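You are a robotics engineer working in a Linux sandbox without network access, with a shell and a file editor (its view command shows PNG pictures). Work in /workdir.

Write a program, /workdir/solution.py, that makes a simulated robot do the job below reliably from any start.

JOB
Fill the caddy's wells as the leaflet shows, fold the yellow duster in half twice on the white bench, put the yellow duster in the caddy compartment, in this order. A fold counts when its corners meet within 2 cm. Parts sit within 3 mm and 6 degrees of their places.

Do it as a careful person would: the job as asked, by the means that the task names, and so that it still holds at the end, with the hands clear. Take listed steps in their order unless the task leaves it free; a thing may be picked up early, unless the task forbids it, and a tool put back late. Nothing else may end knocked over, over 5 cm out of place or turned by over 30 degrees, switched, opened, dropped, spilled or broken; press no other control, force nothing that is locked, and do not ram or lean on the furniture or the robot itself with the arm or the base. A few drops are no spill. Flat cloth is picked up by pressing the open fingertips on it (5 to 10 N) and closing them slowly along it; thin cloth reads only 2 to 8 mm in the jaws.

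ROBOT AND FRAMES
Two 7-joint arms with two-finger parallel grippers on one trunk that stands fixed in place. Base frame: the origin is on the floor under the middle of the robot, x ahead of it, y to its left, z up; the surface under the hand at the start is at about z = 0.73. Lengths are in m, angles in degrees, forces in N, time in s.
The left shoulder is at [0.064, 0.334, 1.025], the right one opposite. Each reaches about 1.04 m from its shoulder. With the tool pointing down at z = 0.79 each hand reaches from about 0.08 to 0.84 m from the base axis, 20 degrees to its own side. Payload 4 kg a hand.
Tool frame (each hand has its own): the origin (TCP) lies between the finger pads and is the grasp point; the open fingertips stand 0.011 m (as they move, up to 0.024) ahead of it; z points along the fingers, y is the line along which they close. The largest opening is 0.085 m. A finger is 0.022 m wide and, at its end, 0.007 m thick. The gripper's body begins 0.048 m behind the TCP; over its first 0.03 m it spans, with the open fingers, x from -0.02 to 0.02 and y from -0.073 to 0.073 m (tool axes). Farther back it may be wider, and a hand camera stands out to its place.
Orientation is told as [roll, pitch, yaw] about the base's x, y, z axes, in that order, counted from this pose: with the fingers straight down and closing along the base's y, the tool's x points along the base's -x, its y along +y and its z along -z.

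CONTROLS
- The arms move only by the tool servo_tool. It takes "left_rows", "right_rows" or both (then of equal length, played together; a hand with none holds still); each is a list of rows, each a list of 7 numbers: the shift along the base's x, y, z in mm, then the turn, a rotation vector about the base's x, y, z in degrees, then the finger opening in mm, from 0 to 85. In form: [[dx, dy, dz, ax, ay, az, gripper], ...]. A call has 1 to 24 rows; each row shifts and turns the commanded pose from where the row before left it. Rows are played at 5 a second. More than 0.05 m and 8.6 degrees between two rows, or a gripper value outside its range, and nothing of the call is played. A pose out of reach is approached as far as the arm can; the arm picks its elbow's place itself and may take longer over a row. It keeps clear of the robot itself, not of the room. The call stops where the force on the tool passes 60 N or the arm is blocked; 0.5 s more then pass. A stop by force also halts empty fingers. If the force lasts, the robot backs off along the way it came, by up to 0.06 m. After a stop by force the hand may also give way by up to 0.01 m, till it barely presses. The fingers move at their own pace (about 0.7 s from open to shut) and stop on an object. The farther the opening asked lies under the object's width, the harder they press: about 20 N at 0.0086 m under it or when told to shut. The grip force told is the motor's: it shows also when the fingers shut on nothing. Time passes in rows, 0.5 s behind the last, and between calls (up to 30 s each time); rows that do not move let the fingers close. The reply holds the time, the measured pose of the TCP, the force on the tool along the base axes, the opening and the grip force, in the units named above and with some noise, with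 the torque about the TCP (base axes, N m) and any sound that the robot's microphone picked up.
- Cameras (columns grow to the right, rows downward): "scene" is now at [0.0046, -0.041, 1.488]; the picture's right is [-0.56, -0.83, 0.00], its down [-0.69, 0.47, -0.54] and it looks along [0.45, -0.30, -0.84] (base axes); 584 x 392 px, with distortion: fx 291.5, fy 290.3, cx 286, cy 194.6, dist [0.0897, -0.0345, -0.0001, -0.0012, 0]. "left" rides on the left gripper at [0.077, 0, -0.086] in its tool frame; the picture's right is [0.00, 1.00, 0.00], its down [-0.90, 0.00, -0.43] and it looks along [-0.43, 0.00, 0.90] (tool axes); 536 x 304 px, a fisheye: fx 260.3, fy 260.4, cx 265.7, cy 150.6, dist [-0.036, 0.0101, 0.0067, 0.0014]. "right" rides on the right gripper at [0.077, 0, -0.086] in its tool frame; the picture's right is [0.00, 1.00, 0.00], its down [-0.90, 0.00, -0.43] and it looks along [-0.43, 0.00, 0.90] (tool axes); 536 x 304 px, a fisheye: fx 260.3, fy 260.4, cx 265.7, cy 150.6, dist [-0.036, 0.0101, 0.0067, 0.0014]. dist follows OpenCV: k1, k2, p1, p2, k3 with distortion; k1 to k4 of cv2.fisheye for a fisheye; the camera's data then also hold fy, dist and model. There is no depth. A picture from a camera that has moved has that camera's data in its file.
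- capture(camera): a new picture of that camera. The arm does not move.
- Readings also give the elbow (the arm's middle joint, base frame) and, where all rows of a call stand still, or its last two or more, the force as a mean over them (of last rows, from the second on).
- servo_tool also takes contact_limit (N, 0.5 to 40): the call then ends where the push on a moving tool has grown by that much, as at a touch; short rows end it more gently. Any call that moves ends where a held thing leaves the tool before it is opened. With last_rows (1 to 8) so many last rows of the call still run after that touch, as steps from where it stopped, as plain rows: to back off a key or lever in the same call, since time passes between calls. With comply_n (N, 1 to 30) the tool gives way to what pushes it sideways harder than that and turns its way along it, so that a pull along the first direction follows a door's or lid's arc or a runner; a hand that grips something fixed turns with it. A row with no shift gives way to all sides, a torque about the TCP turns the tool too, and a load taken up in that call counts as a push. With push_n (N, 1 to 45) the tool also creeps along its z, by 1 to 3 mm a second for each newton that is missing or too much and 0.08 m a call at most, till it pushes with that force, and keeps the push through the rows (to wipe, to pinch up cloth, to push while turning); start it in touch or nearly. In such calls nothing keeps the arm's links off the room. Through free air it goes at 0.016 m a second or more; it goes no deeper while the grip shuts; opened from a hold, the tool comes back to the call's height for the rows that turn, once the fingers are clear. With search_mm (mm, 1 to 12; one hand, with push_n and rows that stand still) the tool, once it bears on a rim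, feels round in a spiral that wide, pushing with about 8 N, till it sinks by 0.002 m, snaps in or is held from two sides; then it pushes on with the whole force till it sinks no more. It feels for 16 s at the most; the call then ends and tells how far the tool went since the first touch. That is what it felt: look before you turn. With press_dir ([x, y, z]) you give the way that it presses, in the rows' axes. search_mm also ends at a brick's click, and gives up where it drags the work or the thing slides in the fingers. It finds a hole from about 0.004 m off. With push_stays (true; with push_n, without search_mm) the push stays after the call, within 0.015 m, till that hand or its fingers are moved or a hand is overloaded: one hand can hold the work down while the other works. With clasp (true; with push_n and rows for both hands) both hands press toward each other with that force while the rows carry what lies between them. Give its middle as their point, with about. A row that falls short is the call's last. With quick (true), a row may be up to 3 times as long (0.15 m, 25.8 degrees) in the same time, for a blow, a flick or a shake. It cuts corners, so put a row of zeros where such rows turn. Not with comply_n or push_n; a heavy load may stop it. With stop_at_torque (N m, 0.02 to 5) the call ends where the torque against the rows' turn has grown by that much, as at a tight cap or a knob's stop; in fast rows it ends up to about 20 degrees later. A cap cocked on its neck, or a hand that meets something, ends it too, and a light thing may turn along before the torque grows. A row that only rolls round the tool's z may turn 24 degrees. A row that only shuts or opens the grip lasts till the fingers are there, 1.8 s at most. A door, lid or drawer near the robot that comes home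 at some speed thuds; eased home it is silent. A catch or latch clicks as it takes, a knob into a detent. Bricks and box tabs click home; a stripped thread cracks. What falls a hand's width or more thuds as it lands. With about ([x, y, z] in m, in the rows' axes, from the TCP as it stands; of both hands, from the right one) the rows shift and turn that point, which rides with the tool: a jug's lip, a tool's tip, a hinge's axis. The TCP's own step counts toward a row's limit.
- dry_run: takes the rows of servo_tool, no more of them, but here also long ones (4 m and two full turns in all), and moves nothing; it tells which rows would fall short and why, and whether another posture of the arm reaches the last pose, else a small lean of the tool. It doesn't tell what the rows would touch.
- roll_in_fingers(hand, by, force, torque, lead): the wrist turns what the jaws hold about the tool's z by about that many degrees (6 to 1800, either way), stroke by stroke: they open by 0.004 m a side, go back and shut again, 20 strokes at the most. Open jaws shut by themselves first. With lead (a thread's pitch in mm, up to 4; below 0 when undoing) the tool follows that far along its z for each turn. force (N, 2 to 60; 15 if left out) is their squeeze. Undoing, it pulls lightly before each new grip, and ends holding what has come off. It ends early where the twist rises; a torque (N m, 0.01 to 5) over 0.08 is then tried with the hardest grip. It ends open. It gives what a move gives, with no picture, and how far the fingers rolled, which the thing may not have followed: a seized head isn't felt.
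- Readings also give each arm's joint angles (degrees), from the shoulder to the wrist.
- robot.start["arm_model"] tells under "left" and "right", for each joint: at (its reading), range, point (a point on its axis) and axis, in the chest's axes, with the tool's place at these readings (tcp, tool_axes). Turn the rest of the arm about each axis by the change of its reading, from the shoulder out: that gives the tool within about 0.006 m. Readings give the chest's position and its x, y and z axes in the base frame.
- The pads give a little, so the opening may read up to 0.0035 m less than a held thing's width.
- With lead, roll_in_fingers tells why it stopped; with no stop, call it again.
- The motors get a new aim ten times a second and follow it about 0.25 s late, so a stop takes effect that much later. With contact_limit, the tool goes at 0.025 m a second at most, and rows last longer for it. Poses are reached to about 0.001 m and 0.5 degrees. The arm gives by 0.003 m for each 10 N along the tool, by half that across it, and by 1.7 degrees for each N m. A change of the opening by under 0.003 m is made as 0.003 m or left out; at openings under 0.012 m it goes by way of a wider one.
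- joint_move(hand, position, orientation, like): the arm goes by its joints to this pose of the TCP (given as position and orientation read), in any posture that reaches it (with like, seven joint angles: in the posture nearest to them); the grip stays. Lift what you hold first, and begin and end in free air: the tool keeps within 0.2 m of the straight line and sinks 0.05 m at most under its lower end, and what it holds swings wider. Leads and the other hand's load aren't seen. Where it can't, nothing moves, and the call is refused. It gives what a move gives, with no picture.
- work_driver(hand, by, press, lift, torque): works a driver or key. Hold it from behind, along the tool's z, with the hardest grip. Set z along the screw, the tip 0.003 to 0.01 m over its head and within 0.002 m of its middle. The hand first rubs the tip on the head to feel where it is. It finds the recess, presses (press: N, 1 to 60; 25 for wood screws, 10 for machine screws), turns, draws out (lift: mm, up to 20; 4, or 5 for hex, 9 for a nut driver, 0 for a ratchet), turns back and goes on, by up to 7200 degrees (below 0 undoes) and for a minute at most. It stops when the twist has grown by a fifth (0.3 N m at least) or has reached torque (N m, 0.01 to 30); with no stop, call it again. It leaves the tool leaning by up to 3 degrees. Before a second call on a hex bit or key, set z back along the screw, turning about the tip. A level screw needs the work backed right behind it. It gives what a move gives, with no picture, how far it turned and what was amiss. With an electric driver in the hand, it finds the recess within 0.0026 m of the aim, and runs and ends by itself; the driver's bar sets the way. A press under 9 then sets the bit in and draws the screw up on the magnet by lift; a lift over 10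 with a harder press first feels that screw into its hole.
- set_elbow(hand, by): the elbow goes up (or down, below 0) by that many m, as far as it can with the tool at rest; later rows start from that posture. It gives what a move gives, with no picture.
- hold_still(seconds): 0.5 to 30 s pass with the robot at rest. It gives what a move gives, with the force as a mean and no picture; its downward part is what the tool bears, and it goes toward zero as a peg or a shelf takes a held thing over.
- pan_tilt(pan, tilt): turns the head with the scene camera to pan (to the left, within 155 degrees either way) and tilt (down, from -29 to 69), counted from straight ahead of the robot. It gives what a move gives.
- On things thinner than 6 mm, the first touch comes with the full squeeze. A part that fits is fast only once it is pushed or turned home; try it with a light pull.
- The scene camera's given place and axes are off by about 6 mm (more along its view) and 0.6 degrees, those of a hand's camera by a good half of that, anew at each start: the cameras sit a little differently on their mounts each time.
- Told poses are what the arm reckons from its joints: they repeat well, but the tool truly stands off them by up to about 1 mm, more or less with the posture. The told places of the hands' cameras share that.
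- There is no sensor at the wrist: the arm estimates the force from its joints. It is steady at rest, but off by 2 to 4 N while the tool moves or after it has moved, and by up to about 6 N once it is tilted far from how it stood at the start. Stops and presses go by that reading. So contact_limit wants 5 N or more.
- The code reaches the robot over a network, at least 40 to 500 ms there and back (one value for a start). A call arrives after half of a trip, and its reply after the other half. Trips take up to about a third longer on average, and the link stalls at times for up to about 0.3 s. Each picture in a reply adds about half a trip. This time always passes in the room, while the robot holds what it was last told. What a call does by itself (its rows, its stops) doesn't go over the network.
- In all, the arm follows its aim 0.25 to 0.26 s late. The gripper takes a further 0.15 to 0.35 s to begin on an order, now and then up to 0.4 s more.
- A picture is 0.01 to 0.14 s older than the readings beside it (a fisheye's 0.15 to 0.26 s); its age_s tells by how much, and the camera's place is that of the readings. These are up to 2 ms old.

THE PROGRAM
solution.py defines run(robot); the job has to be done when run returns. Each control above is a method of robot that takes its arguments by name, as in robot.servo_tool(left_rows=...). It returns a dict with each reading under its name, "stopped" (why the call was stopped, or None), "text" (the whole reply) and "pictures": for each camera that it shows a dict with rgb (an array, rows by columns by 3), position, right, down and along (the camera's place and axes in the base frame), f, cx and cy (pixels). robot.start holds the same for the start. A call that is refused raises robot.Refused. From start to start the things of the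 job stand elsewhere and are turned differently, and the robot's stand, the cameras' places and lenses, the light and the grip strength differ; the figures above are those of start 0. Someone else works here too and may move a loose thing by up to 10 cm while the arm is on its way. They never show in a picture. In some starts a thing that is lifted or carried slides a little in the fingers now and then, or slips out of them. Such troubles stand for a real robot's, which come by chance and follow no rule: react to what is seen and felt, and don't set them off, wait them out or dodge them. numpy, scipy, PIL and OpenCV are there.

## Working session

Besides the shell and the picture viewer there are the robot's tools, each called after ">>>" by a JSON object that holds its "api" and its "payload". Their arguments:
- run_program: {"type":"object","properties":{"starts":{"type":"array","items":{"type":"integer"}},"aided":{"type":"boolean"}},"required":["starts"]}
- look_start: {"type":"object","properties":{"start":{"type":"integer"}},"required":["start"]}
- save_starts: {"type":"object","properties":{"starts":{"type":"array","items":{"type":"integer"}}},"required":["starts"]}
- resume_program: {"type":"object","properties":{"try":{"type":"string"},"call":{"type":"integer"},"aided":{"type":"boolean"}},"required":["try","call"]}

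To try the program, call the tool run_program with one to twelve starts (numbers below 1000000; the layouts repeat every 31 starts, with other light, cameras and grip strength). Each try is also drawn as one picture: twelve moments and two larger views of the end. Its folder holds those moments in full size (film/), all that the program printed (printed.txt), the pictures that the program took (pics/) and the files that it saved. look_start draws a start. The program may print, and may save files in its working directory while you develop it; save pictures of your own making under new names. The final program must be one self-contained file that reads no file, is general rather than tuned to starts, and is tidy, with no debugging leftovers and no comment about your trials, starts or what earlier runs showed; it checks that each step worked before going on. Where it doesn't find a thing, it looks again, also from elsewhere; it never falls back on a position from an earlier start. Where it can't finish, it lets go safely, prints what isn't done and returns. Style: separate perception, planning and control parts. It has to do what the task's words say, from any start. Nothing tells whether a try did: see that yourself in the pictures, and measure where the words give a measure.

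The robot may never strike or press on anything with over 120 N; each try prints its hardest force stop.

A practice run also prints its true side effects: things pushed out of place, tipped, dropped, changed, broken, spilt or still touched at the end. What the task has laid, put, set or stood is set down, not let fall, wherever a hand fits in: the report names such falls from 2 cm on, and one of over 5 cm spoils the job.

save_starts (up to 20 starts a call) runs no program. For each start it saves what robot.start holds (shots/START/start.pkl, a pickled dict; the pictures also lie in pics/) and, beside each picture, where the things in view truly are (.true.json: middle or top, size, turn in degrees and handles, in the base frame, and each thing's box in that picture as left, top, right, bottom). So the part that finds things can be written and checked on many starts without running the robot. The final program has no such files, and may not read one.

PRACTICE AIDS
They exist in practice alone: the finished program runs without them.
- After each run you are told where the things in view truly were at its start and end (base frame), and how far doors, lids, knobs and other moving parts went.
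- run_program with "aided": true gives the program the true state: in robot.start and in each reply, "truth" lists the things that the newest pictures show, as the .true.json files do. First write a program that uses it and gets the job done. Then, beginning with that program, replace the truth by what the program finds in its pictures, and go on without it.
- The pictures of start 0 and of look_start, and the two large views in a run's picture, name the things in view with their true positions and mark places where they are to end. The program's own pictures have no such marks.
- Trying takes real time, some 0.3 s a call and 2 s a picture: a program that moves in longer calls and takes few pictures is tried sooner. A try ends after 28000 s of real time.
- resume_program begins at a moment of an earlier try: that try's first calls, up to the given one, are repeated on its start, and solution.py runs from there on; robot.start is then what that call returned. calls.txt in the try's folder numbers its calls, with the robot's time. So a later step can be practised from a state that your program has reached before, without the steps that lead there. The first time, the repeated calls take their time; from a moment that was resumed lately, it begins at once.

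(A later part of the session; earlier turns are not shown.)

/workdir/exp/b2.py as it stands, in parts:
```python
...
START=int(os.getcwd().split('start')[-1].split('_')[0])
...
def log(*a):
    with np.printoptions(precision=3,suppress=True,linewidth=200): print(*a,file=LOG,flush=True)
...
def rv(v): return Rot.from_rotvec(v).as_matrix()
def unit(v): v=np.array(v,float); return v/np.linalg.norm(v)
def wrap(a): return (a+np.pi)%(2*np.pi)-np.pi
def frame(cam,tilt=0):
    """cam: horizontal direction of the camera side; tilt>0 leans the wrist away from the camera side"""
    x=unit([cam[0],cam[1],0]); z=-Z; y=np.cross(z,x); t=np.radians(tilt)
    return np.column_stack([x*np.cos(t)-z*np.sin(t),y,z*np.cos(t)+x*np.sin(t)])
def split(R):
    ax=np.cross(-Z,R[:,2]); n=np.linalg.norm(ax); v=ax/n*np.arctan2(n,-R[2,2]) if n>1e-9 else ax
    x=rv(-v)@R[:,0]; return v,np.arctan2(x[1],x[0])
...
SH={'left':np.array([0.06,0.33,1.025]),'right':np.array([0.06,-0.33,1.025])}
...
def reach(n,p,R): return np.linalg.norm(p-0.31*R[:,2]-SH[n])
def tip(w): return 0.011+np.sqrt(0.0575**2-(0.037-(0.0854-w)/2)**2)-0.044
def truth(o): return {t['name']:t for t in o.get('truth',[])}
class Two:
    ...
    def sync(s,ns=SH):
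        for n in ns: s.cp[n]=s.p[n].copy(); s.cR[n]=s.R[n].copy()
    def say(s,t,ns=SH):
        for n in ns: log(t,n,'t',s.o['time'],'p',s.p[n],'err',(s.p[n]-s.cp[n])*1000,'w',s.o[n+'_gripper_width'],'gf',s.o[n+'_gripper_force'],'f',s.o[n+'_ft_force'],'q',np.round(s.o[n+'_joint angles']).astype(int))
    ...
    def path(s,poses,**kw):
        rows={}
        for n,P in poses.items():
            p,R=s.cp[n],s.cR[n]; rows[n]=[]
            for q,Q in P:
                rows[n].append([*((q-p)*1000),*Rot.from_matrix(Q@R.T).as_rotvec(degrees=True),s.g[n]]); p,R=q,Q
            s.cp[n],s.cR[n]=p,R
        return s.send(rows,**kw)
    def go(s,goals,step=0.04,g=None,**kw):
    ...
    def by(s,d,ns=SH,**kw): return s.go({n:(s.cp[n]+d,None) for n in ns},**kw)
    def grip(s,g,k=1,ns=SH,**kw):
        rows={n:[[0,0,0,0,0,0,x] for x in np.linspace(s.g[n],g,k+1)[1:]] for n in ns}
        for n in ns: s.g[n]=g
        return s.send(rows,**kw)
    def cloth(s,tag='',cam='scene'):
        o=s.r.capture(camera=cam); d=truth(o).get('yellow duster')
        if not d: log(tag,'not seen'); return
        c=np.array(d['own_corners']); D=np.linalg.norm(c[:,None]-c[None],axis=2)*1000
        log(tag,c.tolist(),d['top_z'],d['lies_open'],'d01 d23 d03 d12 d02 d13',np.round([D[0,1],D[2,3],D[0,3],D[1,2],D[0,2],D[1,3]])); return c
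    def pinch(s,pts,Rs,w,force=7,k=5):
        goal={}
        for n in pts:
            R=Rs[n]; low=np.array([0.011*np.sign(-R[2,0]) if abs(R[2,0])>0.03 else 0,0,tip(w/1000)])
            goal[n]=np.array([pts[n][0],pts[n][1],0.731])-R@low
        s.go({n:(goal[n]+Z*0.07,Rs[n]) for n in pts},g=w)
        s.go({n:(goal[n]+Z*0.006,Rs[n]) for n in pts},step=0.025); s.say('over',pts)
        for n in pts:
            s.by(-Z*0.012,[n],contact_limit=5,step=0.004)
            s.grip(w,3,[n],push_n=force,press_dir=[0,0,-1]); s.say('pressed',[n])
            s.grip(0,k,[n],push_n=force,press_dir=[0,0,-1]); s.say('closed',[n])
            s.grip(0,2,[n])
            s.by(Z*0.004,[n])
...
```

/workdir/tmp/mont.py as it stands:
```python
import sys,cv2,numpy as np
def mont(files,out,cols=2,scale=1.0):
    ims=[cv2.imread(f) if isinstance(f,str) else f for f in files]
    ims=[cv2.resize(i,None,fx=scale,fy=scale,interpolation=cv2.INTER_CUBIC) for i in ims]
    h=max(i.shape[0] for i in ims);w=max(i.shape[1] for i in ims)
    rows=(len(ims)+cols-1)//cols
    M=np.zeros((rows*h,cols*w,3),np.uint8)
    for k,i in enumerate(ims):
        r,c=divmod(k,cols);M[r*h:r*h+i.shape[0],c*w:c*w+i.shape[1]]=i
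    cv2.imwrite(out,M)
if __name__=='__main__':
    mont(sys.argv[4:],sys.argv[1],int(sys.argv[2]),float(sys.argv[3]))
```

View /workdir/tmp/a.png

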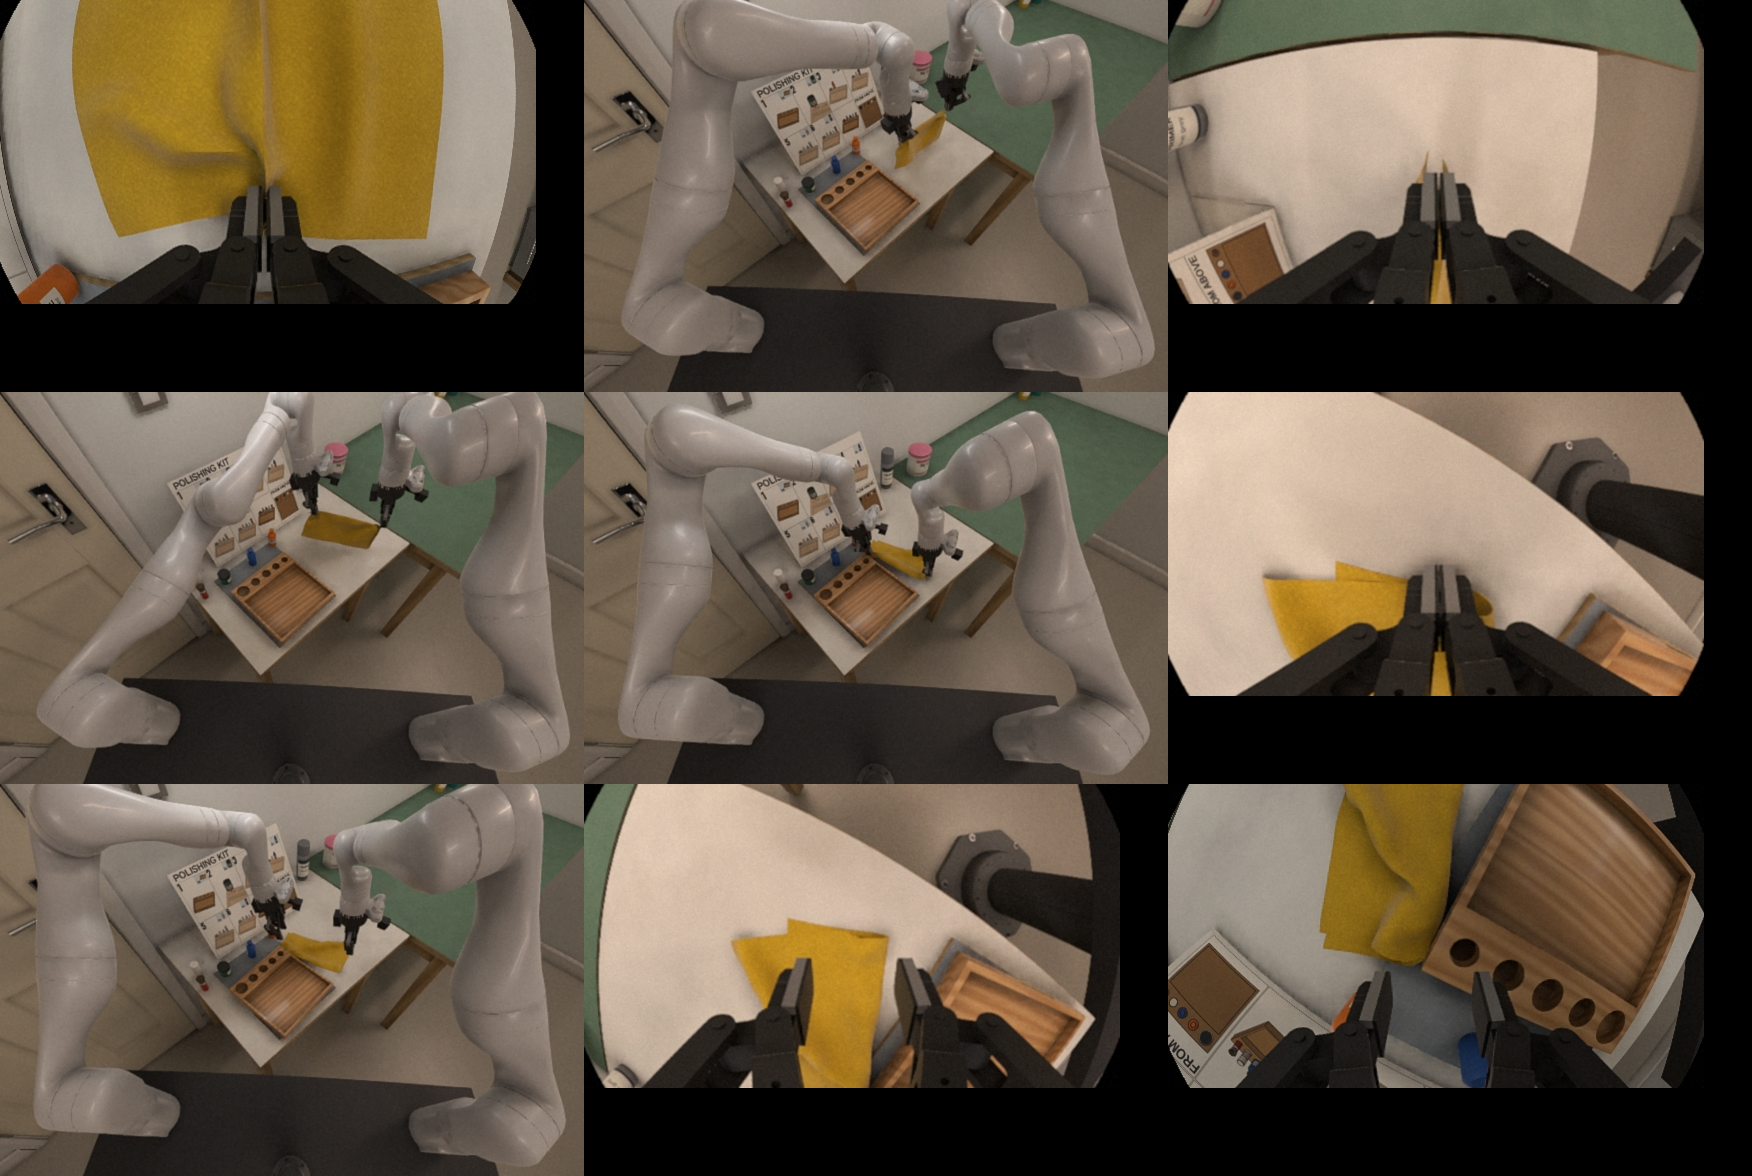

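```bash
cd /workdir; python3 - <<'E'
s=open('exp/b2.py').read()
s=s[:s.index('    def pinch(s')]
s=s.replace("""            ex=[l""","""            for n in rows:
                if i+24>=k and np.linalg.norm(s.p[n]-s.cp[n])>0.008: log('SHORT',n,s.p[n]-s.cp[n]); s.sync([n])
            ex=[l""")
s+='''    def pinch(s,pts,Rs,w,force=7,k=5,z=0.731):
        goal={}
        for n in pts:
            R=Rs[n]; low=np.array([0.011*np.sign(-R[2,0]) if abs(R[2,0])>0.03 else 0,0,tip(w/1000)])
            goal[n]=np.array([pts[n][0],pts[n][1],z])-R@low
        s.go({n:(goal[n]+Z*0.07,Rs[n]) for n in pts},g=w)
        s.go({n:(goal[n]+Z*0.003,Rs[n]) for n in pts},step=0.02); s.say('over',pts)
        s.grip(w,6,pts,push_n=force,press_dir=[0,0,-1]); s.say('pressed',pts)
        s.grip(0,k,pts,push_n=force,press_dir=[0,0,-1]); s.say('closed',pts)
        s.grip(0,3,pts); s.say('closed2',pts)
    def hang(s,height,head,end,turn,run,drop=0.0,name='',lean=0,spread=0):
        p0={n:s.cp[n].copy() for n in SH}; R0_={n:s.cR[n].copy() for n in SH}
        k0={n:p0[n]+R0_[n][:,2]*0.02 for n in SH}; m=(k0['left']+k0['right'])/2
        def at(xy,z,a,ln=0,sp=spread):
            T=rv(Z*a); out={}
            for n in SH:
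                k=np.array([xy[0],xy[1],m[2]+z])+T@(k0[n]-m+unit(k0[n]-m)*sp); R=rv(np.cross(Z,head)*np.radians(ln))@T@R0_[n]
                d=SH[n]-k; d[2]=0; ax=np.cross(Z,unit(d))
                for e in np.arange(0,50,0.5):
                    Q=rv(ax*np.radians(e))@R
                    if reach(n,k-Q[:,2]*0.02,Q)<0.715: break
                out[n]=(k-Q[:,2]*0.02,Q)
            return out
        def play(L):
            s.path({n:[l[n] for l in L] for n in SH})
        play([at(m,height*t,0,0,spread*t) for t in np.linspace(0,1,12)[1:]]); s.say('up'); s.cloth(name+'up'); s.r.capture(camera='left')
        a=np.array(end)-np.array(head)*run
        k=int(max(np.linalg.norm(a[:2]-m[:2])/0.012,abs(np.degrees(turn))/4,1))+1
        play([at(m[:2]+(a[:2]-m[:2])*t,height,turn*t) for t in np.linspace(0,1,k+1)[1:]]); s.say('carried');s.cloth(name+'carried')
        play([at(a+np.array(head)*run*t,height+(drop-height)*t,turn,lean*t) for t in np.linspace(0,1,21)[1:]]); s.say('down');s.cloth(name+'down'); s.r.capture(camera='left')
'''
open('exp/b2.py','w').write(s)
E
cat > exp/e3.py <<'E'
def run(robot):
    T=Two(robot); tr=truth(robot.start); b=tr['white bench']; a=np.radians(b['yaw']+90)
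    fw=np.array([np.cos(a),np.sin(a),0]); lf=np.cross(Z,fw); B=lambda x,y:np.array(b['top'])+fw*x+lf*y
    c=np.array(tr['yellow duster']['own_corners'])
    w,lean,sp={8:(30,0,0),39:(40,0,0),70:(40,20,0.002),101:(50,20,0.002),132:(34,20,0.002),163:(60,0,0.002)}[START]; ins=0.010
    pl,pr=(c[0]+c[3])/2,(c[1]+c[2])/2; e=unit(pr-pl)
    Rs={'left':frame(e,15),'right':frame(e,10)}
    pts={'left':pl+e*ins,'right':pr-e*ins}
    T.go({n:(np.r_[pts[n][:2],0.93],Rs[n]) for n in SH}); T.say('pre')
    T.pinch(pts,Rs,w); T.cloth('pinched'); robot.capture(camera='left')
    turn=wrap(np.arctan2(-fw[1],-fw[0])-np.arctan2(e[1],e[0]))
    T.hang(0.115,lf,B(-0.13,-0.09),turn,0.15,0.004,lean=lean,spread=sp)
    T.grip(25,3); T.by(Z*0.1,step=0.02); c=T.cloth('fold1'); robot.capture(camera='right'); robot.capture(camera='left')
    T.go({'left':(np.array([0.3,0.35,1.0]),frame([1,0]))})
    T.go({'right':(B(-0.16,-0.15)+Z*0.17,frame(unit(fw-lf*.5)))},g=85); robot.capture(camera='right')
E
cat exp/b2.py exp/e3.py > solution.py
```

```text
(no output)
```

>>> {"api": "run_program", "payload": {"starts": [8,39,70,101,132,163], "aided": true}}

```text
start 8: the program ran to its end; ended at 45 s after 25 calls; force stops 0; side effects: none; picture: runs/007_start8/film.png
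truly, at the start (base frame, m): wooden caddy middle [0.442, 0.046, 0.752], turned -43.0 degrees; green wax pot middle [0.493, 0.245, 0.761], turned 19.0 degrees; orange polish bottle middle [0.665, 0.098, 0.777], turned -71.0 degrees; blue polish bottle middle [0.572, 0.162, 0.777], turned 158.0 degrees; white swab tube middle [0.482, 0.335, 0.764], turned 97.0 degrees; red buffing brush middle [0.431, 0.304, 0.766], turned -33.0 degrees; yellow duster middle [0.684, -0.133, 0.73], its own corners [[0.501, -0.131, 0.731], [0.674, -0.31, 0.731], [0.857, -0.137, 0.731], [0.684, 0.041, 0.731]], 100% lying open; white bench top [0.653, 0.049, 0.73], turned -45.0 degrees; caddy compartment top [0.424, 0.027, 0.745], turned -43.0 degrees; polishing project board middle [0.471, 0.077, 0.734], turned -43.0 degrees; polishing kit leaflet middle [0.766, 0.204, 0.863], turned -45.0 degrees
truly, at the end (base frame, m): wooden caddy middle [0.442, 0.046, 0.752], turned -43.0 degrees; green wax pot middle [0.493, 0.245, 0.761], turned 19.0 degrees; orange polish bottle middle [0.665, 0.098, 0.777], turned -71.0 degrees; blue polish bottle middle [0.572, 0.162, 0.777], turned 158.0 degrees; white swab tube middle [0.482, 0.335, 0.764], turned 97.0 degrees; red buffing brush middle [0.431, 0.304, 0.766], turned -33.0 degrees; yellow duster middle [0.665, -0.127, 0.732], its own corners [[0.781, -0.043, 0.731], [0.629, -0.242, 0.731], [0.625, -0.269, 0.731], [0.798, -0.092, 0.731]], 60% lying open; white bench top [0.653, 0.049, 0.73], turned -45.0 degrees; caddy compartment top [0.424, 0.027, 0.745], turned -43.0 degrees; polishing project board middle [0.471, 0.077, 0.734], turned -43.0 degrees; door lever middle [0.503, 0.66, 1.021], turned to -0.0 degrees (shut 0.0, open 40.0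); polishing kit leaflet middle [0.766, 0.204, 0.863], turned -45.0 degrees; primer can middle [1.021, -0.007, 0.809], turned -60.0 degrees
truly, parts that move: door lever turns from 0 (shut) to 40 (open) degrees: -0 at the start, -0 to -0 on the way, -0 at the end

start 39: the program ran to its end; ended at 53 s after 25 calls; force stops 0; side effects: none; picture: runs/007_start39/film.png
truly, at the start (base frame, m): wooden caddy middle [0.442, 0.046, 0.752], turned -43.0 degrees; green wax pot middle [0.493, 0.245, 0.761], turned 19.0 degrees; orange polish bottle middle [0.665, 0.098, 0.777], turned -71.0 degrees; blue polish bottle middle [0.572, 0.162, 0.777], turned 158.0 degrees; white swab tube middle [0.482, 0.335, 0.764], turned 97.0 degrees; red buffing brush middle [0.431, 0.304, 0.766], turned -33.0 degrees; yellow duster middle [0.684, -0.133, 0.73], its own corners [[0.501, -0.131, 0.731], [0.674, -0.31, 0.731], [0.857, -0.137, 0.731], [0.684, 0.041, 0.731]], 100% lying open; white bench top [0.653, 0.049, 0.73], turned -45.0 degrees; caddy compartment top [0.424, 0.027, 0.745], turned -43.0 degrees; polishing kit leaflet middle [0.766, 0.204, 0.863], turned -45.0 degrees; polishing project board middle [0.471, 0.077, 0.734], turned -43.0 degrees; door lever middle [0.503, 0.66, 1.021], turned to -0.0 degrees (shut 0.0, open 40.0)
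truly, at the end (base frame, m): wooden caddy middle [0.442, 0.046, 0.752], turned -43.0 degrees; green wax pot middle [0.493, 0.245, 0.761], turned 19.0 degrees; orange polish bottle middle [0.665, 0.098, 0.777], turned -71.0 degrees; blue polish bottle middle [0.572, 0.162, 0.777], turned 158.0 degrees; white swab tube middle [0.482, 0.335, 0.764], turned 97.0 degrees; red buffing brush middle [0.431, 0.304, 0.766], turned -33.0 degrees; yellow duster middle [0.67, -0.14, 0.732], its own corners [[0.8, -0.087, 0.731], [0.628, -0.266, 0.731], [0.632, -0.271, 0.731], [0.795, -0.086, 0.732]], 53% lying open; white bench top [0.653, 0.049, 0.73], turned -45.0 degrees; caddy compartment top [0.424, 0.027, 0.745], turned -43.0 degrees; polishing project board middle [0.471, 0.077, 0.734], turned -43.0 degrees; door lever middle [0.503, 0.66, 1.021], turned to -0.0 degrees (shut 0.0, open 40.0); polishing kit leaflet middle [0.766, 0.204, 0.863], turned -45.0 degrees; primer can middle [1.021, -0.007, 0.809], turned -60.0 degrees
truly, parts that move: door lever turns from 0 (shut) to 40 (open) degrees: -0 at the start, -0 to -0 on the way, -0 at the end

start 70: the program ran to its end; ended at 51 s after 25 calls; force stops 0; side effects: none; picture: runs/007_start70/film.png
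truly, at the start (base frame, m): wooden caddy middle [0.442, 0.046, 0.752], turned -43.0 degrees; green wax pot middle [0.493, 0.245, 0.761], turned 19.0 degrees; orange polish bottle middle [0.665, 0.098, 0.777], turned -71.0 degrees; blue polish bottle middle [0.572, 0.162, 0.777], turned 158.0 degrees; white swab tube middle [0.482, 0.335, 0.764], turned 97.0 degrees; red buffing brush middle [0.431, 0.304, 0.766], turned -33.0 degrees; yellow duster middle [0.684, -0.133, 0.73], its own corners [[0.501, -0.131, 0.731], [0.674, -0.31, 0.731], [0.857, -0.137, 0.731], [0.684, 0.041, 0.731]], 100% lying open; white bench top [0.653, 0.049, 0.73], turned -45.0 degrees; caddy compartment top [0.424, 0.027, 0.745], turned -43.0 degrees; polishing kit leaflet middle [0.766, 0.204, 0.863], turned -45.0 degrees; polishing project board middle [0.471, 0.077, 0.734], turned -43.0 degrees; door lever middle [0.503, 0.66, 1.021], turned to -0.0 degrees (shut 0.0, open 40.0)
truly, at the end (base frame, m): wooden caddy middle [0.442, 0.046, 0.752], turned -43.0 degrees; green wax pot middle [0.493, 0.245, 0.761], turned 19.0 degrees; orange polish bottle middle [0.665, 0.098, 0.777], turned -71.0 degrees; blue polish bottle middle [0.572, 0.162, 0.777], turned 158.0 degrees; white swab tube middle [0.482, 0.335, 0.764], turned 97.0 degrees; red buffing brush middle [0.431, 0.304, 0.766], turned -33.0 degrees; yellow duster middle [0.666, -0.129, 0.733], its own corners [[0.786, -0.055, 0.731], [0.637, -0.255, 0.731], [0.631, -0.264, 0.731], [0.791, -0.077, 0.731]], 54% lying open; white bench top [0.653, 0.049, 0.73], turned -45.0 degrees; caddy compartment top [0.424, 0.027, 0.745], turned -43.0 degrees; polishing project board middle [0.471, 0.077, 0.734], turned -43.0 degrees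; door lever middle [0.503, 0.66, 1.021], turned to -0.0 degrees (shut 0.0, open 40.0); polishing kit leaflet middle [0.766, 0.204, 0.863], turned -45.0 degrees; primer can middle [1.021, -0.007, 0.809], turned -60.0 degrees
truly, parts that move: door lever turns from 0 (shut) to 40 (open) degrees: -0 at the start, -0 to -0 on the way, -0 at the end

start 101: the program ran to its end; ended at 54 s after 25 calls; force stops 0; side effects: none; picture: runs/007_start101/film.png
truly, at the start (base frame, m): wooden caddy middle [0.442, 0.046, 0.752], turned -43.0 degrees; green wax pot middle [0.493, 0.245, 0.761], turned 19.0 degrees; orange polish bottle middle [0.665, 0.098, 0.777], turned -71.0 degrees; blue polish bottle middle [0.572, 0.162, 0.777], turned 158.0 degrees; white swab tube middle [0.482, 0.335, 0.764], turned 97.0 degrees; red buffing brush middle [0.431, 0.304, 0.766], turned -33.0 degrees; yellow duster middle [0.684, -0.133, 0.73], its own corners [[0.501, -0.131, 0.731], [0.674, -0.31, 0.731], [0.857, -0.137, 0.731], [0.684, 0.041, 0.731]], 100% lying open; white bench top [0.653, 0.049, 0.73], turned -45.0 degrees; caddy compartment top [0.424, 0.027, 0.745], turned -43.0 degrees; polishing project board middle [0.471, 0.077, 0.734], turned -43.0 degrees; polishing kit leaflet middle [0.766, 0.204, 0.863], turned -45.0 degrees; door lever middle [0.503, 0.66, 1.021], turned to -0.0 degrees (shut 0.0, open 40.0)
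truly, at the end (base frame, m): wooden caddy middle [0.442, 0.046, 0.752], turned -43.0 degrees; green wax pot middle [0.493, 0.245, 0.761], turned 19.0 degrees; orange polish bottle middle [0.665, 0.098, 0.777], turned -71.0 degrees; blue polish bottle middle [0.572, 0.162, 0.777], turned 158.0 degrees; white swab tube middle [0.482, 0.335, 0.764], turned 97.0 degrees; red buffing brush middle [0.431, 0.304, 0.766], turned -33.0 degrees; yellow duster middle [0.667, -0.138, 0.732], its own corners [[0.8, -0.086, 0.731], [0.625, -0.264, 0.731], [0.622, -0.268, 0.731], [0.793, -0.09, 0.732]], 53% lying open; white bench top [0.653, 0.049, 0.73], turned -45.0 degrees; caddy compartment top [0.424, 0.027, 0.745], turned -43.0 degrees; polishing project board middle [0.471, 0.077, 0.734], turned -43.0 degrees; door lever middle [0.503, 0.66, 1.021], turned to -0.0 degrees (shut 0.0, open 40.0); polishing kit leaflet middle [0.766, 0.204, 0.863], turned -45.0 degrees; primer can middle [1.021, -0.007, 0.809], turned -60.0 degrees
truly, parts that move: door lever turns from 0 (shut) to 40 (open) degrees: -0 at the start, -0 to -0 on the way, -0 at the end

start 132: the program ran to its end; ended at 52 s after 25 calls; force stops 0; side effects: none; picture: runs/007_start132/film.png
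truly, at the start (base frame, m): wooden caddy middle [0.442, 0.046, 0.752], turned -43.0 degrees; green wax pot middle [0.493, 0.245, 0.761], turned 19.0 degrees; orange polish bottle middle [0.665, 0.098, 0.777], turned -71.0 degrees; blue polish bottle middle [0.572, 0.162, 0.777], turned 158.0 degrees; white swab tube middle [0.482, 0.335, 0.764], turned 97.0 degrees; red buffing brush middle [0.431, 0.304, 0.766], turned -33.0 degrees; yellow duster middle [0.684, -0.133, 0.73], its own corners [[0.501, -0.131, 0.731], [0.674, -0.31, 0.731], [0.857, -0.137, 0.731], [0.684, 0.041, 0.731]], 100% lying open; white bench top [0.653, 0.049, 0.73], turned -45.0 degrees; caddy compartment top [0.424, 0.027, 0.745], turned -43.0 degrees; polishing project board middle [0.471, 0.077, 0.734], turned -43.0 degrees; polishing kit leaflet middle [0.766, 0.204, 0.863], turned -45.0 degrees; door lever middle [0.502, 0.66, 1.021], turned to -0.0 degrees (shut 0.0, open 40.0)
truly, at the end (base frame, m): wooden caddy middle [0.442, 0.046, 0.752], turned -43.0 degrees; green wax pot middle [0.493, 0.245, 0.761], turned 19.0 degrees; orange polish bottle middle [0.665, 0.098, 0.777], turned -71.0 degrees; blue polish bottle middle [0.572, 0.162, 0.777], turned 158.0 degrees; white swab tube middle [0.482, 0.335, 0.764], turned 97.0 degrees; red buffing brush middle [0.431, 0.304, 0.766], turned -33.0 degrees; yellow duster middle [0.667, -0.139, 0.732], its own corners [[0.801, -0.088, 0.731], [0.625, -0.265, 0.731], [0.626, -0.27, 0.731], [0.792, -0.085, 0.732]], 53% lying open; white bench top [0.653, 0.049, 0.73], turned -45.0 degrees; caddy compartment top [0.424, 0.027, 0.745], turned -43.0 degrees; polishing project board middle [0.471, 0.077, 0.734], turned -43.0 degrees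; door lever middle [0.502, 0.66, 1.021], turned to -0.0 degrees (shut 0.0, open 40.0); polishing kit leaflet middle [0.766, 0.204, 0.863], turned -45.0 degrees; primer can middle [1.021, -0.007, 0.809], turned -60.0 degrees
truly, parts that move: door lever turns from 0 (shut) to 40 (open) degrees: -0 at the start, -0 to -0 on the way, -0 at the end

start 163: the program ran to its end; ended at 52 s after 25 calls; force stops 0; side effects: none; picture: runs/007_start163/film.png
truly, at the start (base frame, m): wooden caddy middle [0.442, 0.046, 0.752], turned -43.0 degrees; green wax pot middle [0.493, 0.245, 0.761], turned 19.0 degrees; orange polish bottle middle [0.665, 0.098, 0.777], turned -71.0 degrees; blue polish bottle middle [0.572, 0.162, 0.777], turned 158.0 degrees; white swab tube middle [0.482, 0.335, 0.764], turned 97.0 degrees; red buffing brush middle [0.431, 0.304, 0.766], turned -33.0 degrees; yellow duster middle [0.684, -0.133, 0.73], its own corners [[0.501, -0.131, 0.731], [0.674, -0.31, 0.731], [0.857, -0.137, 0.731], [0.684, 0.041, 0.731]], 100% lying open; white bench top [0.653, 0.049, 0.73], turned -45.0 degrees; caddy compartment top [0.424, 0.027, 0.745], turned -43.0 degrees; polishing kit leaflet middle [0.766, 0.204, 0.863], turned -45.0 degrees; polishing project board middle [0.471, 0.077, 0.734], turned -43.0 degrees; door lever middle [0.503, 0.66, 1.021], turned to -0.0 degrees (shut 0.0, open 40.0)
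truly, at the end (base frame, m): wooden caddy middle [0.442, 0.046, 0.752], turned -43.0 degrees; green wax pot middle [0.493, 0.245, 0.761], turned 19.0 degrees; orange polish bottle middle [0.665, 0.098, 0.777], turned -71.0 degrees; blue polish bottle middle [0.572, 0.162, 0.777], turned 158.0 degrees; white swab tube middle [0.482, 0.335, 0.764], turned 97.0 degrees; red buffing brush middle [0.431, 0.304, 0.766], turned -33.0 degrees; yellow duster middle [0.655, -0.128, 0.732], its own corners [[0.787, -0.078, 0.731], [0.607, -0.251, 0.731], [0.608, -0.256, 0.731], [0.781, -0.081, 0.732]], 50% lying open; white bench top [0.653, 0.049, 0.73], turned -45.0 degrees; caddy compartment top [0.424, 0.027, 0.745], turned -43.0 degrees; polishing project board middle [0.471, 0.077, 0.734], turned -43.0 degrees; door lever middle [0.503, 0.66, 1.021], turned to -0.0 degrees (shut 0.0, open 40.0); polishing kit leaflet middle [0.766, 0.204, 0.863], turned -45.0 degrees; primer can middle [1.021, -0.007, 0.809], turned -60.0 degrees
truly, parts that move: door lever turns from 0 (shut) to 40 (open) degrees: -0 at the start, -0 to -0 on the way, -0 at the end
```

```bash
cd /workdir; for s in 8 39 70 101 132 163; do echo == $s; grep -E "^(pinched|up \[|down \[|fold1|SHORT|stopped|  text)" runs/007_start$s/log.txt | sed 's/\[\[.*\]\]//'; grep -E "^closed" runs/007_start$s/log.txt | sed 's/ p .* w / w /; s/ f .*//' | tr '\n' ';'; echo; done; python3 tmp/mont.py tmp/a.png 3 1 $(for s in 8 39 70 101 132 163; do ls runs/007_start$s/pics/*left.png | sed -n '2p;3p'; ls runs/007_start$s/pics/*right.png | tail -1; done)
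```

```text
== 8
pinched  0.743 0.92 d01 d23 d03 d12 d02 d13 [251. 249. 217. 224. 336. 330.]
up  0.848 0.29 d01 d23 d03 d12 d02 d13 [248. 249.  89.  49. 283. 226.]
down  0.746 0.57 d01 d23 d03 d12 d02 d13 [249. 249.  43.  28. 274. 226.]
fold1  0.745 0.6 d01 d23 d03 d12 d02 d13 [250. 248.  52.  27. 275. 226.]
closed left t 16.3 w 0.0016 gf 28.1;closed right t 16.3 w 0.0016 gf 25.8;closed2 left t 17.5 w 0.0016 gf 27.3;closed2 right t 17.5 w 0.0016 gf 25.6;
== 39
pinched  0.746 0.88 d01 d23 d03 d12 d02 d13 [250. 250. 210. 217. 333. 324.]
up  0.853 0.15 d01 d23 d03 d12 d02 d13 [250. 245.  12.  24. 249. 247.]
down  0.747 0.51 d01 d23 d03 d12 d02 d13 [250. 249.   8.   5. 252. 247.]
SHORT left [-0.003  0.001 -0.007]
fold1  0.745 0.53 d01 d23 d03 d12 d02 d13 [248. 247.   5.   6. 249. 246.]
closed left t 19.6 w 0.0023 gf 4.0;closed right t 19.6 w 0.002 gf 22.2;closed2 left t 20.8 w 0.0023 gf 4.0;closed2 right t 20.8 w 0.002 gf 22.2;
== 70
pinched  0.745 0.88 d01 d23 d03 d12 d02 d13 [250. 249. 207. 218. 330. 326.]
up  0.856 0.15 d01 d23 d03 d12 d02 d13 [249. 240.  13.   5. 248. 241.]
SHORT left [-0.004  0.001 -0.008]
down  0.752 0.51 d01 d23 d03 d12 d02 d13 [251. 246.  20.   8. 258. 238.]
fold1  0.758 0.54 d01 d23 d03 d12 d02 d13 [249. 246.  23.  11. 260. 235.]
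closed left t 17.6 w 0.0029 gf 36.2;closed right t 17.6 w 0.0021 gf 40.9;closed2 left t 19.0 w 0.0029 gf 36.0;closed2 right t 19.0 w 0.0021 gf 40.8;
== 101
pinched  0.746 0.88 d01 d23 d03 d12 d02 d13 [249. 249. 207. 219. 334. 322.]
up  0.856 0.11 d01 d23 d03 d12 d02 d13 [249. 244.   6.   6. 250. 243.]
down  0.745 0.51 d01 d23 d03 d12 d02 d13 [250. 247.   8.   5. 255. 242.]
fold1  0.745 0.53 d01 d23 d03 d12 d02 d13 [250. 247.   8.   5. 255. 242.]
closed left t 21.1 w 0.0023 gf 5.5;closed right t 21.1 w 0.0021 gf 18.8;closed2 left t 22.5 w 0.0023 gf 4.7;closed2 right t 22.5 w 0.0021 gf 18.9;
== 132
pinched  0.745 0.9 d01 d23 d03 d12 d02 d13 [250. 248. 214. 218. 336. 323.]
SHORT right [-0.003 -0.002 -0.008]
up  0.853 0.17 d01 d23 d03 d12 d02 d13 [247. 238.  21.  36. 246. 242.]
down  0.749 0.53 d01 d23 d03 d12 d02 d13 [250. 248.  10.   5. 252. 245.]
fold1  0.745 0.53 d01 d23 d03 d12 d02 d13 [250. 249.  10.   5. 252. 246.]
closed left t 20.5 w 0.0068 gf 3.1;closed right t 20.5 w 0.0022 gf 25.0;closed2 left t 21.8 w 0.0068 gf 3.2;closed2 right t 21.8 w 0.0022 gf 24.5;
== 163
pinched  0.749 0.78 d01 d23 d03 d12 d02 d13 [251. 249. 185. 187. 317. 307.]
up  0.858 0.09 d01 d23 d03 d12 d02 d13 [249. 241.  10.   9. 248. 243.]
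down  0.748 0.44 d01 d23 d03 d12 d02 d13 [250. 245.   9.   4. 253. 243.]
fold1  0.746 0.5 d01 d23 d03 d12 d02 d13 [250. 246.   7.   5. 252. 243.]
closed left t 21.5 w 0.0028 gf 9.6;closed right t 21.5 w 0.0032 gf 6.9;closed2 left t 22.8 w 0.0028 gf 9.6;closed2 right t 22.8 w 0.0032 gf 6.8;
```

View /workdir/tmp/a.png

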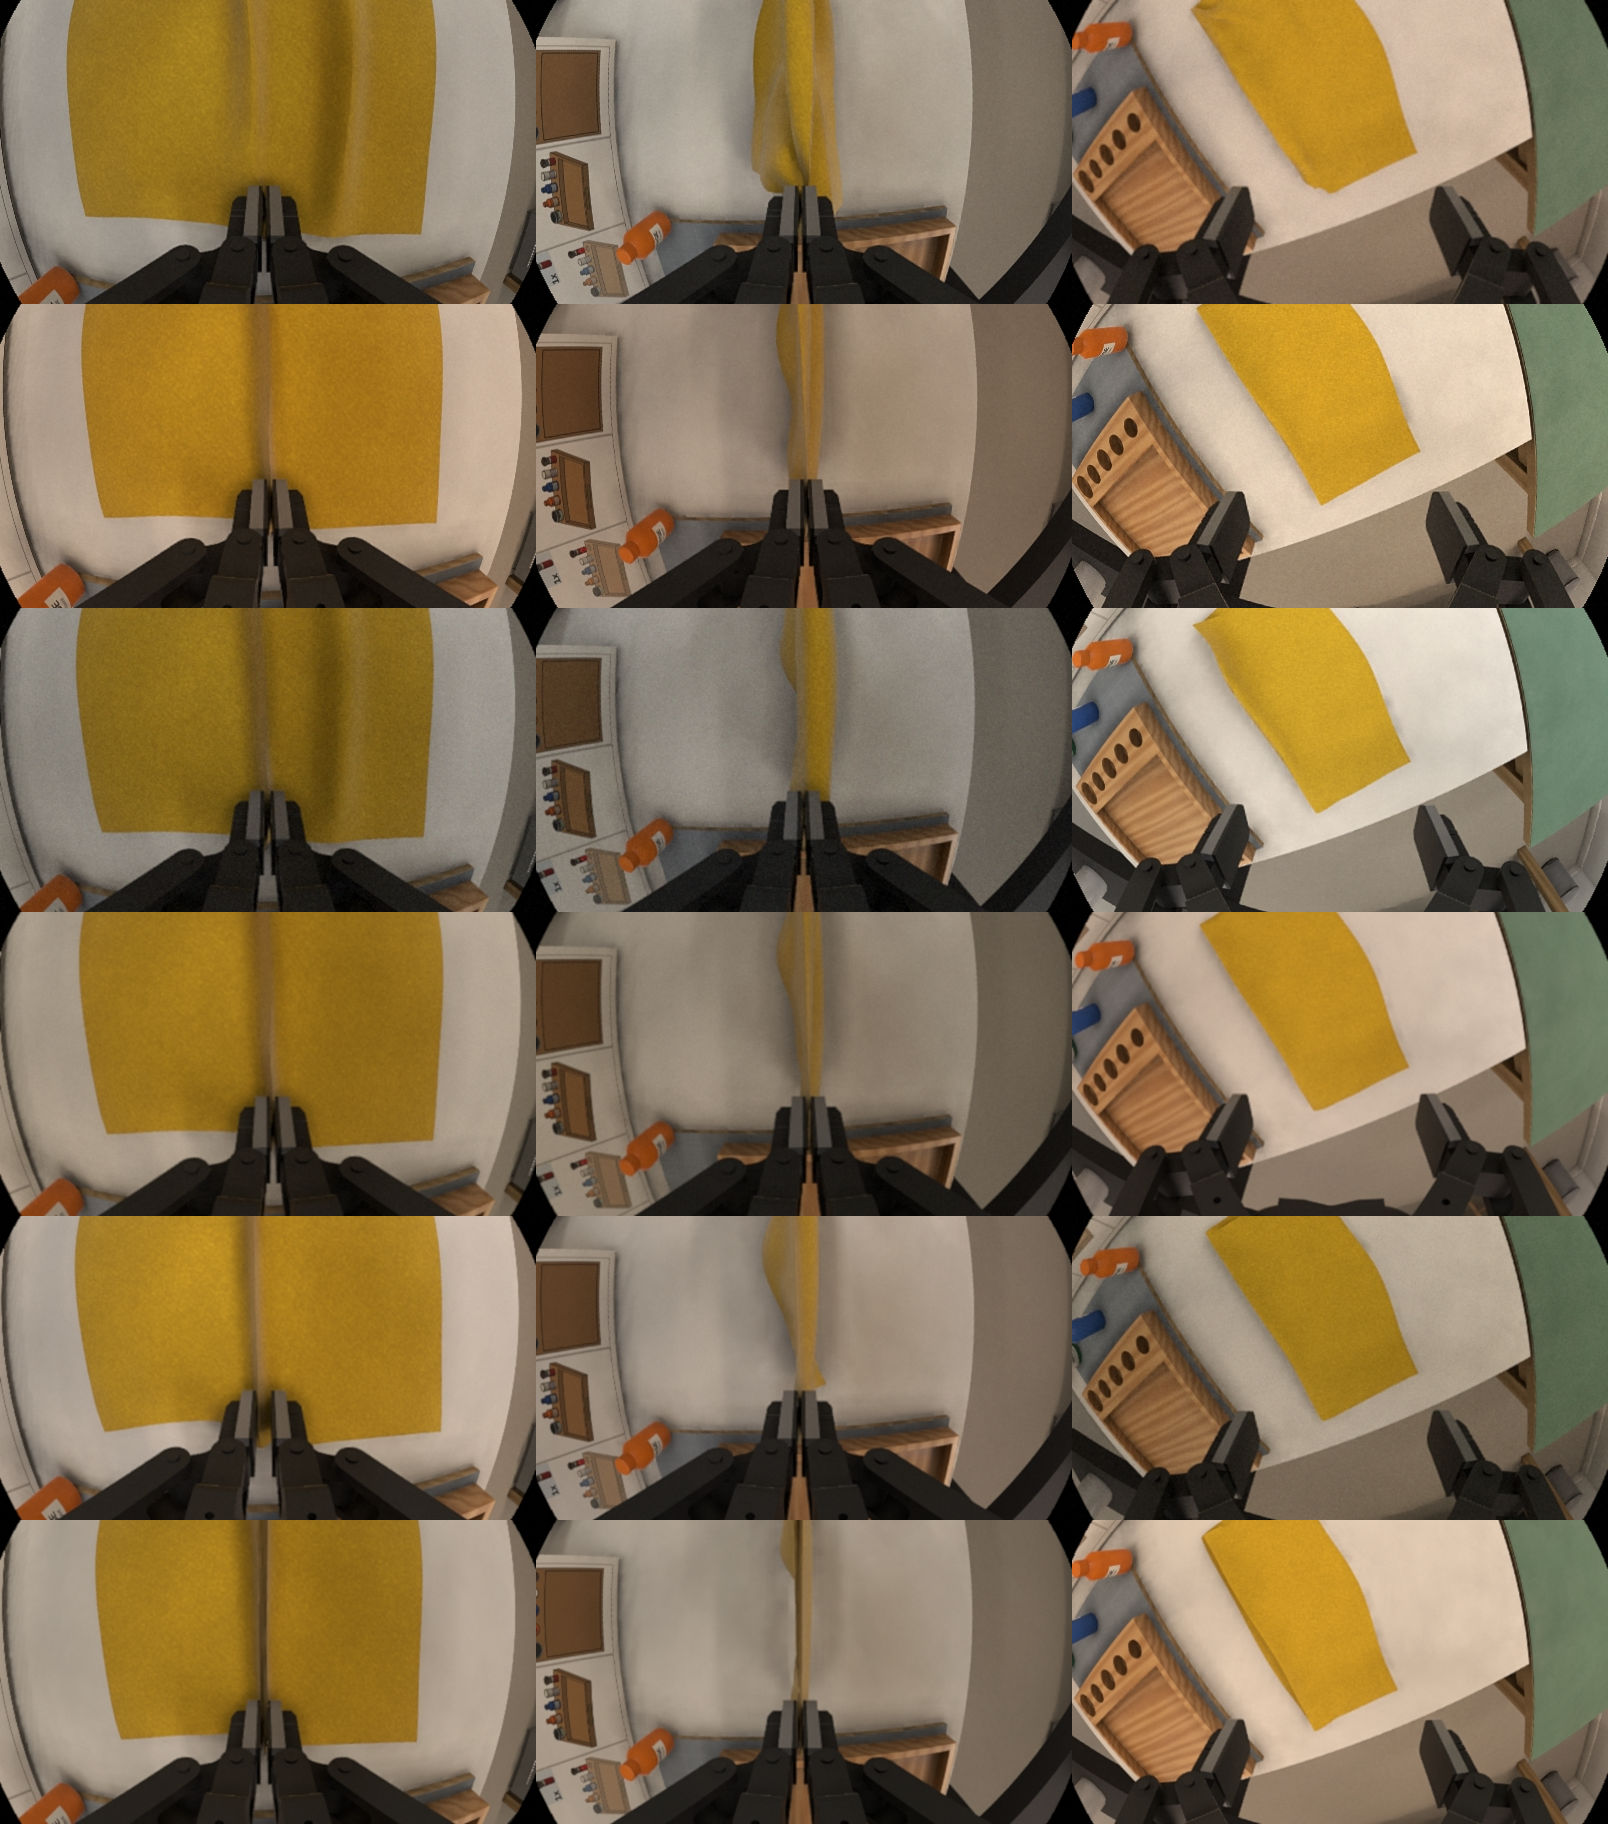

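```bash
cd /workdir; python3 - <<'E'
import re,numpy as np
c0=np.array([[0.501, -0.131], [0.674, -0.31], [0.857, -0.137], [0.684, 0.041]]); u=(c0[3]-c0[0]); u/=np.linalg.norm(u); v=np.array([u[1],-u[0]])
for s in (8,39,70,101,132,163):
    L=open(f'runs/007_start{s}/log.txt').read().split('\n')
    c=np.array(eval(re.search(r'\[\[.*\]\]',[l for l in L if l.startswith('pinched')][0]).group(0)))[:,:2]
    print(s,'along',np.round((c-c0)@u*1000),'across',np.round((c-c0)@v*1000))
E
for s in 70 101; do grep -E "^(over|pressed|closed |up l|up r|down l|down r)" runs/007_start$s/log.txt; done; sed -n 1,8p runs/007_start70/calls.txt
```

```text
8 along [ 25.  15. -13. -10.] across [-4. -3.  4.  3.]
39 along [ 21.  19. -16. -20.] across [-1.  0.  2.  1.]
70 along [ 23.  18. -16. -21.] across [-1.  0. -0. -1.]
101 along [ 20.  17. -16. -24.] across [-2. -2.  1.  1.]
132 along [ 13.  21. -13. -24.] across [ 2.  3. -0.  1.]
163 along [ 31.  36. -28. -35.] across [2. 4. 2. 2.]
over left t 11.4 p [ 0.603 -0.057  0.758] err [ 0.533 -1.307 -1.167] w 0.0405 gf 0.1 f [0.9, -0.1, -0.4] q [32 56 -4 74  0 35 12]
over right t 11.4 p [ 0.764 -0.223  0.759] err [ 0.963 -1.232  1.241] w 0.0405 gf 0.1 f [-0.4, -1.2, 0.0] q [ 15  68   8  44   1  63 -59]
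pressed left t 13.3 p [ 0.604 -0.058  0.754] err [0. 0. 0.] w 0.0409 gf 0.3 f [-0.4, 1.1, 6.8] q [32 57 -4 74  0 34 12]
pressed right t 13.3 p [ 0.766 -0.222  0.755] err [0. 0. 0.] w 0.0409 gf 0.3 f [-0.6, -2.0, 7.1] q [ 15  68   8  44   1  62 -59]
closed left t 17.6 p [ 0.605 -0.06   0.756] err [0. 0. 0.] w 0.0029 gf 36.2 f [-1.3, -0.7, 6.3] q [32 56 -4 74  0 35 12]
closed right t 17.6 p [ 0.766 -0.222  0.756] err [0. 0. 0.] w 0.0021 gf 40.9 f [0.8, 0.0, 6.7] q [ 15  68   8  44   1  62 -59]
up left t 22.7 p [ 0.603 -0.057  0.865] err [-0.59   1.582 -6.102] w 0.0021 gf 31.2 f [2.0, -1.5, -2.3] q [32 48 -4 70  0 48 11]
up right t 22.7 p [ 0.765 -0.222  0.866] err [-2.71   1.518 -5.298] w 0.0021 gf 40.8 f [-1.2, 0.6, -2.6] q [ 14  62   8  37   1  76 -57]
down left t 34.0 p [ 0.705 -0.016  0.759] err [-0.098 -0.732  0.261] w 0.0021 gf 31.3 f [-1.7, -2.8, -0.8] q [  8  71 -31  50   8  52 117]
down right t 34.0 p [ 0.543 -0.182  0.756] err [ 1.537 -0.232 -3.256] w 0.0015 gf 41.1 f [3.5, -1.4, 3.8] q [  51   54   34   94   -8   41 -158]
over left t 11.0 p [ 0.603 -0.056  0.757] err [-0.542  0.377 -0.59 ] w 0.0504 gf 0.0 f [2.4, -0.1, 0.7] q [35 56  3 75 -9 35 19]
over right t 11.0 p [ 0.763 -0.223  0.757] err [-0.022 -1.041  0.747] w 0.0504 gf 0.1 f [1.2, -0.1, 0.7] q [ 17  68  16  44  -7  63 -55]
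pressed left t 12.9 p [ 0.604 -0.057  0.754] err [0. 0. 0.] w 0.0507 gf 1.8 f [-0.9, 0.5, 7.4] q [35 56  2 75 -9 34 19]
pressed right t 12.9 p [ 0.764 -0.223  0.753] err [0. 0. 0.] w 0.0504 gf 0.4 f [0.4, 0.7, 7.1] q [ 17  69  16  44  -7  62 -55]
closed left t 21.1 p [ 0.604 -0.058  0.758] err [0. 0. 0.] w 0.0023 gf 5.5 f [-0.3, -0.5, 6.9] q [35 56  3 74 -9 35 19]
closed right t 21.1 p [ 0.764 -0.223  0.756] err [0. 0. 0.] w 0.0021 gf 18.8 f [0.3, 0.0, 7.1] q [ 17  68  16  45  -7  62 -55]
up left t 26.3 p [ 0.602 -0.055  0.867] err [-0.907  1.465 -5.616] w 0.0023 gf 4.8 f [2.0, -0.6, -0.4] q [36 47  3 71 -8 48 17]
up right t 26.3 p [ 0.764 -0.224  0.867] err [-1.893  0.835 -4.684] w 0.0021 gf 19.2 f [0.6, 2.6, -0.2] q [ 17  62  16  38  -6  75 -54]
down left t 37.7 p [ 0.705 -0.015  0.757] err [-0.525  0.963 -3.559] w 0.0023 gf 5.0 f [0.9, -1.8, 2.0] q [ 10  70 -24  51   0  50 121]
down right t 37.7 p [ 0.54  -0.182  0.756] err [ 0.263 -0.329 -3.163] w 0.0021 gf 19.5 f [2.2, 0.4, 3.1] q [  54   57   42   93  -17   43 -151]
1 5.7 s servo_tool
2 8.0 s servo_tool
3 9.8 s servo_tool
4 11.4 s servo_tool
5 13.3 s servo_tool
6 17.6 s servo_tool
7 19.0 s servo_tool
8 19.2 s capture
```

```bash
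cd /workdir; for s in 8 39 70 101 132 163; do stat -c '%y %n' runs/007_start$s/solution.py runs/007_start$s/log.txt runs/007_start$s/film.png | cut -c12-19,36- | tr '\n' ' '; echo; done; ls runs/007_start70/film
```

```text
17:38:07 runs/007_start8/solution.py 17:40:03 runs/007_start8/log.txt 00:00:00 runs/007_start8/film.png 
17:38:06 runs/007_start39/solution.py 17:40:27 runs/007_start39/log.txt 00:00:00 runs/007_start39/film.png 
17:38:07 runs/007_start70/solution.py 17:40:22 runs/007_start70/log.txt 00:00:00 runs/007_start70/film.png 
17:38:07 runs/007_start101/solution.py 17:40:33 runs/007_start101/log.txt 00:00:00 runs/007_start101/film.png 
17:38:06 runs/007_start132/solution.py 17:40:27 runs/007_start132/log.txt 00:00:00 runs/007_start132/film.png 
17:38:05 runs/007_start163/solution.py 17:40:43 runs/007_start163/log.txt 00:00:00 runs/007_start163/film.png 
00_0s.png
01_6s.png
02_18s.png
03_19s.png
04_23s.png
05_29s.png
06_34s.png
07_34s.png
08_40s.png
09_40s.png
10_50s.png
11_51s.png
```

```bash
cd /workdir; cat > exp/e4.py <<'E'
def run(robot):
    T=Two(robot); tr=truth(robot.start); b=tr['white bench']; a=np.radians(b['yaw']+90)
    fw=np.array([np.cos(a),np.sin(a),0]); lf=np.cross(Z,fw); B=lambda x,y:np.array(b['top'])+fw*x+lf*y
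    c=np.array(tr['yellow duster']['own_corners'])
    i=START//31
    w,k,F=[(44,12,7),(44,20,5),(50,12,5),(50,20,9)][i%4]; ins=0.010
    w2=[44,50,60][i%3]; w3,off=[(44,0.012),(44,0.03),(60,0.02)][(i//4)%3]
    log('variant',w,k,F,w2,w3,off)
    pl,pr=(c[0]+c[3])/2,(c[1]+c[2])/2; e=unit(pr-pl)
    Rs={'left':frame(e,15),'right':frame(e,10)}
    pts={'left':pl+e*ins,'right':pr-e*ins}
    T.go({n:(np.r_[pts[n][:2],0.93],Rs[n]) for n in SH})
    T.pinch(pts,Rs,w,F,k); T.cloth('pinched1'); robot.capture(camera='left')
    turn=wrap(np.arctan2(-fw[1],-fw[0])-np.arctan2(e[1],e[0]))
    T.hang(0.12,lf,B(-0.13,-0.05),turn,0.15,0.006,lean=15,spread=0.002,name='1')
    T.grip(25,3); T.by(Z*0.1,step=0.02); c=T.cloth('fold1')
    hem=c.mean(0); u=unit((c[0]+c[3])-(c[1]+c[2])); e=np.cross(u,Z)
    pts={'left':hem-e*(0.119-0.014),'right':hem+e*-0.014}
    Rs={'left':frame(e,25),'right':frame(e,-10)}
    T.go({n:(np.r_[(pts[n]+e*(0.03 if n=='right' else -0.03))[:2],0.87],Rs[n]) for n in SH}); T.say('pre2'); robot.capture(camera='left')
    T.pinch(pts,Rs,w2,F,k,z=0.735); T.cloth('pinched2'); robot.capture(camera='left')
    end=B(-0.2,-0.11)
    T.hang(0.12,-u,end,0,0.15,0.008,lean=10,spread=0.002,name='2')
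    T.grip(25,3); T.by(Z*0.1,step=0.02); c=T.cloth('fold2'); robot.capture(camera='left')
    hem=c.mean(0)
    pts={'left':hem-e*(0.119-0.014)-u*(0.115-off),'right':hem-e*0.014-u*(0.115-off)}
    T.pinch(pts,Rs,w3,F,k,z=0.742); T.cloth('pinched3'); robot.capture(camera='left')
    cp=np.array(tr['caddy compartment']['top'])
    T.hang(0.15,-u,cp-u*0.05,0,0.12,0.022,lean=0,spread=0.001,name='3')
    T.grip(25,3); T.by(Z*0.1,step=0.02); c=T.cloth('fold3'); robot.capture(camera='left')
E
sed -i "s/s.cloth(name+'up'); s.r.capture(camera='left')/s.cloth(name+'up','left')/; s/;s.cloth(name+'carried')//; s/s.cloth(name+'down'); s.r.capture(camera='left')/s.cloth(name+'down','left')/; s/>0.008: log('SHORT'/>0.012: log('SHORT'/" exp/b2.py
sed -i "s/T.cloth('pinched\([123]\)'); robot.capture(camera='left')/T.cloth('pinched\1','left')/" exp/e4.py
cat exp/b2.py exp/e4.py > solution.py
```

```text
(no output)
```

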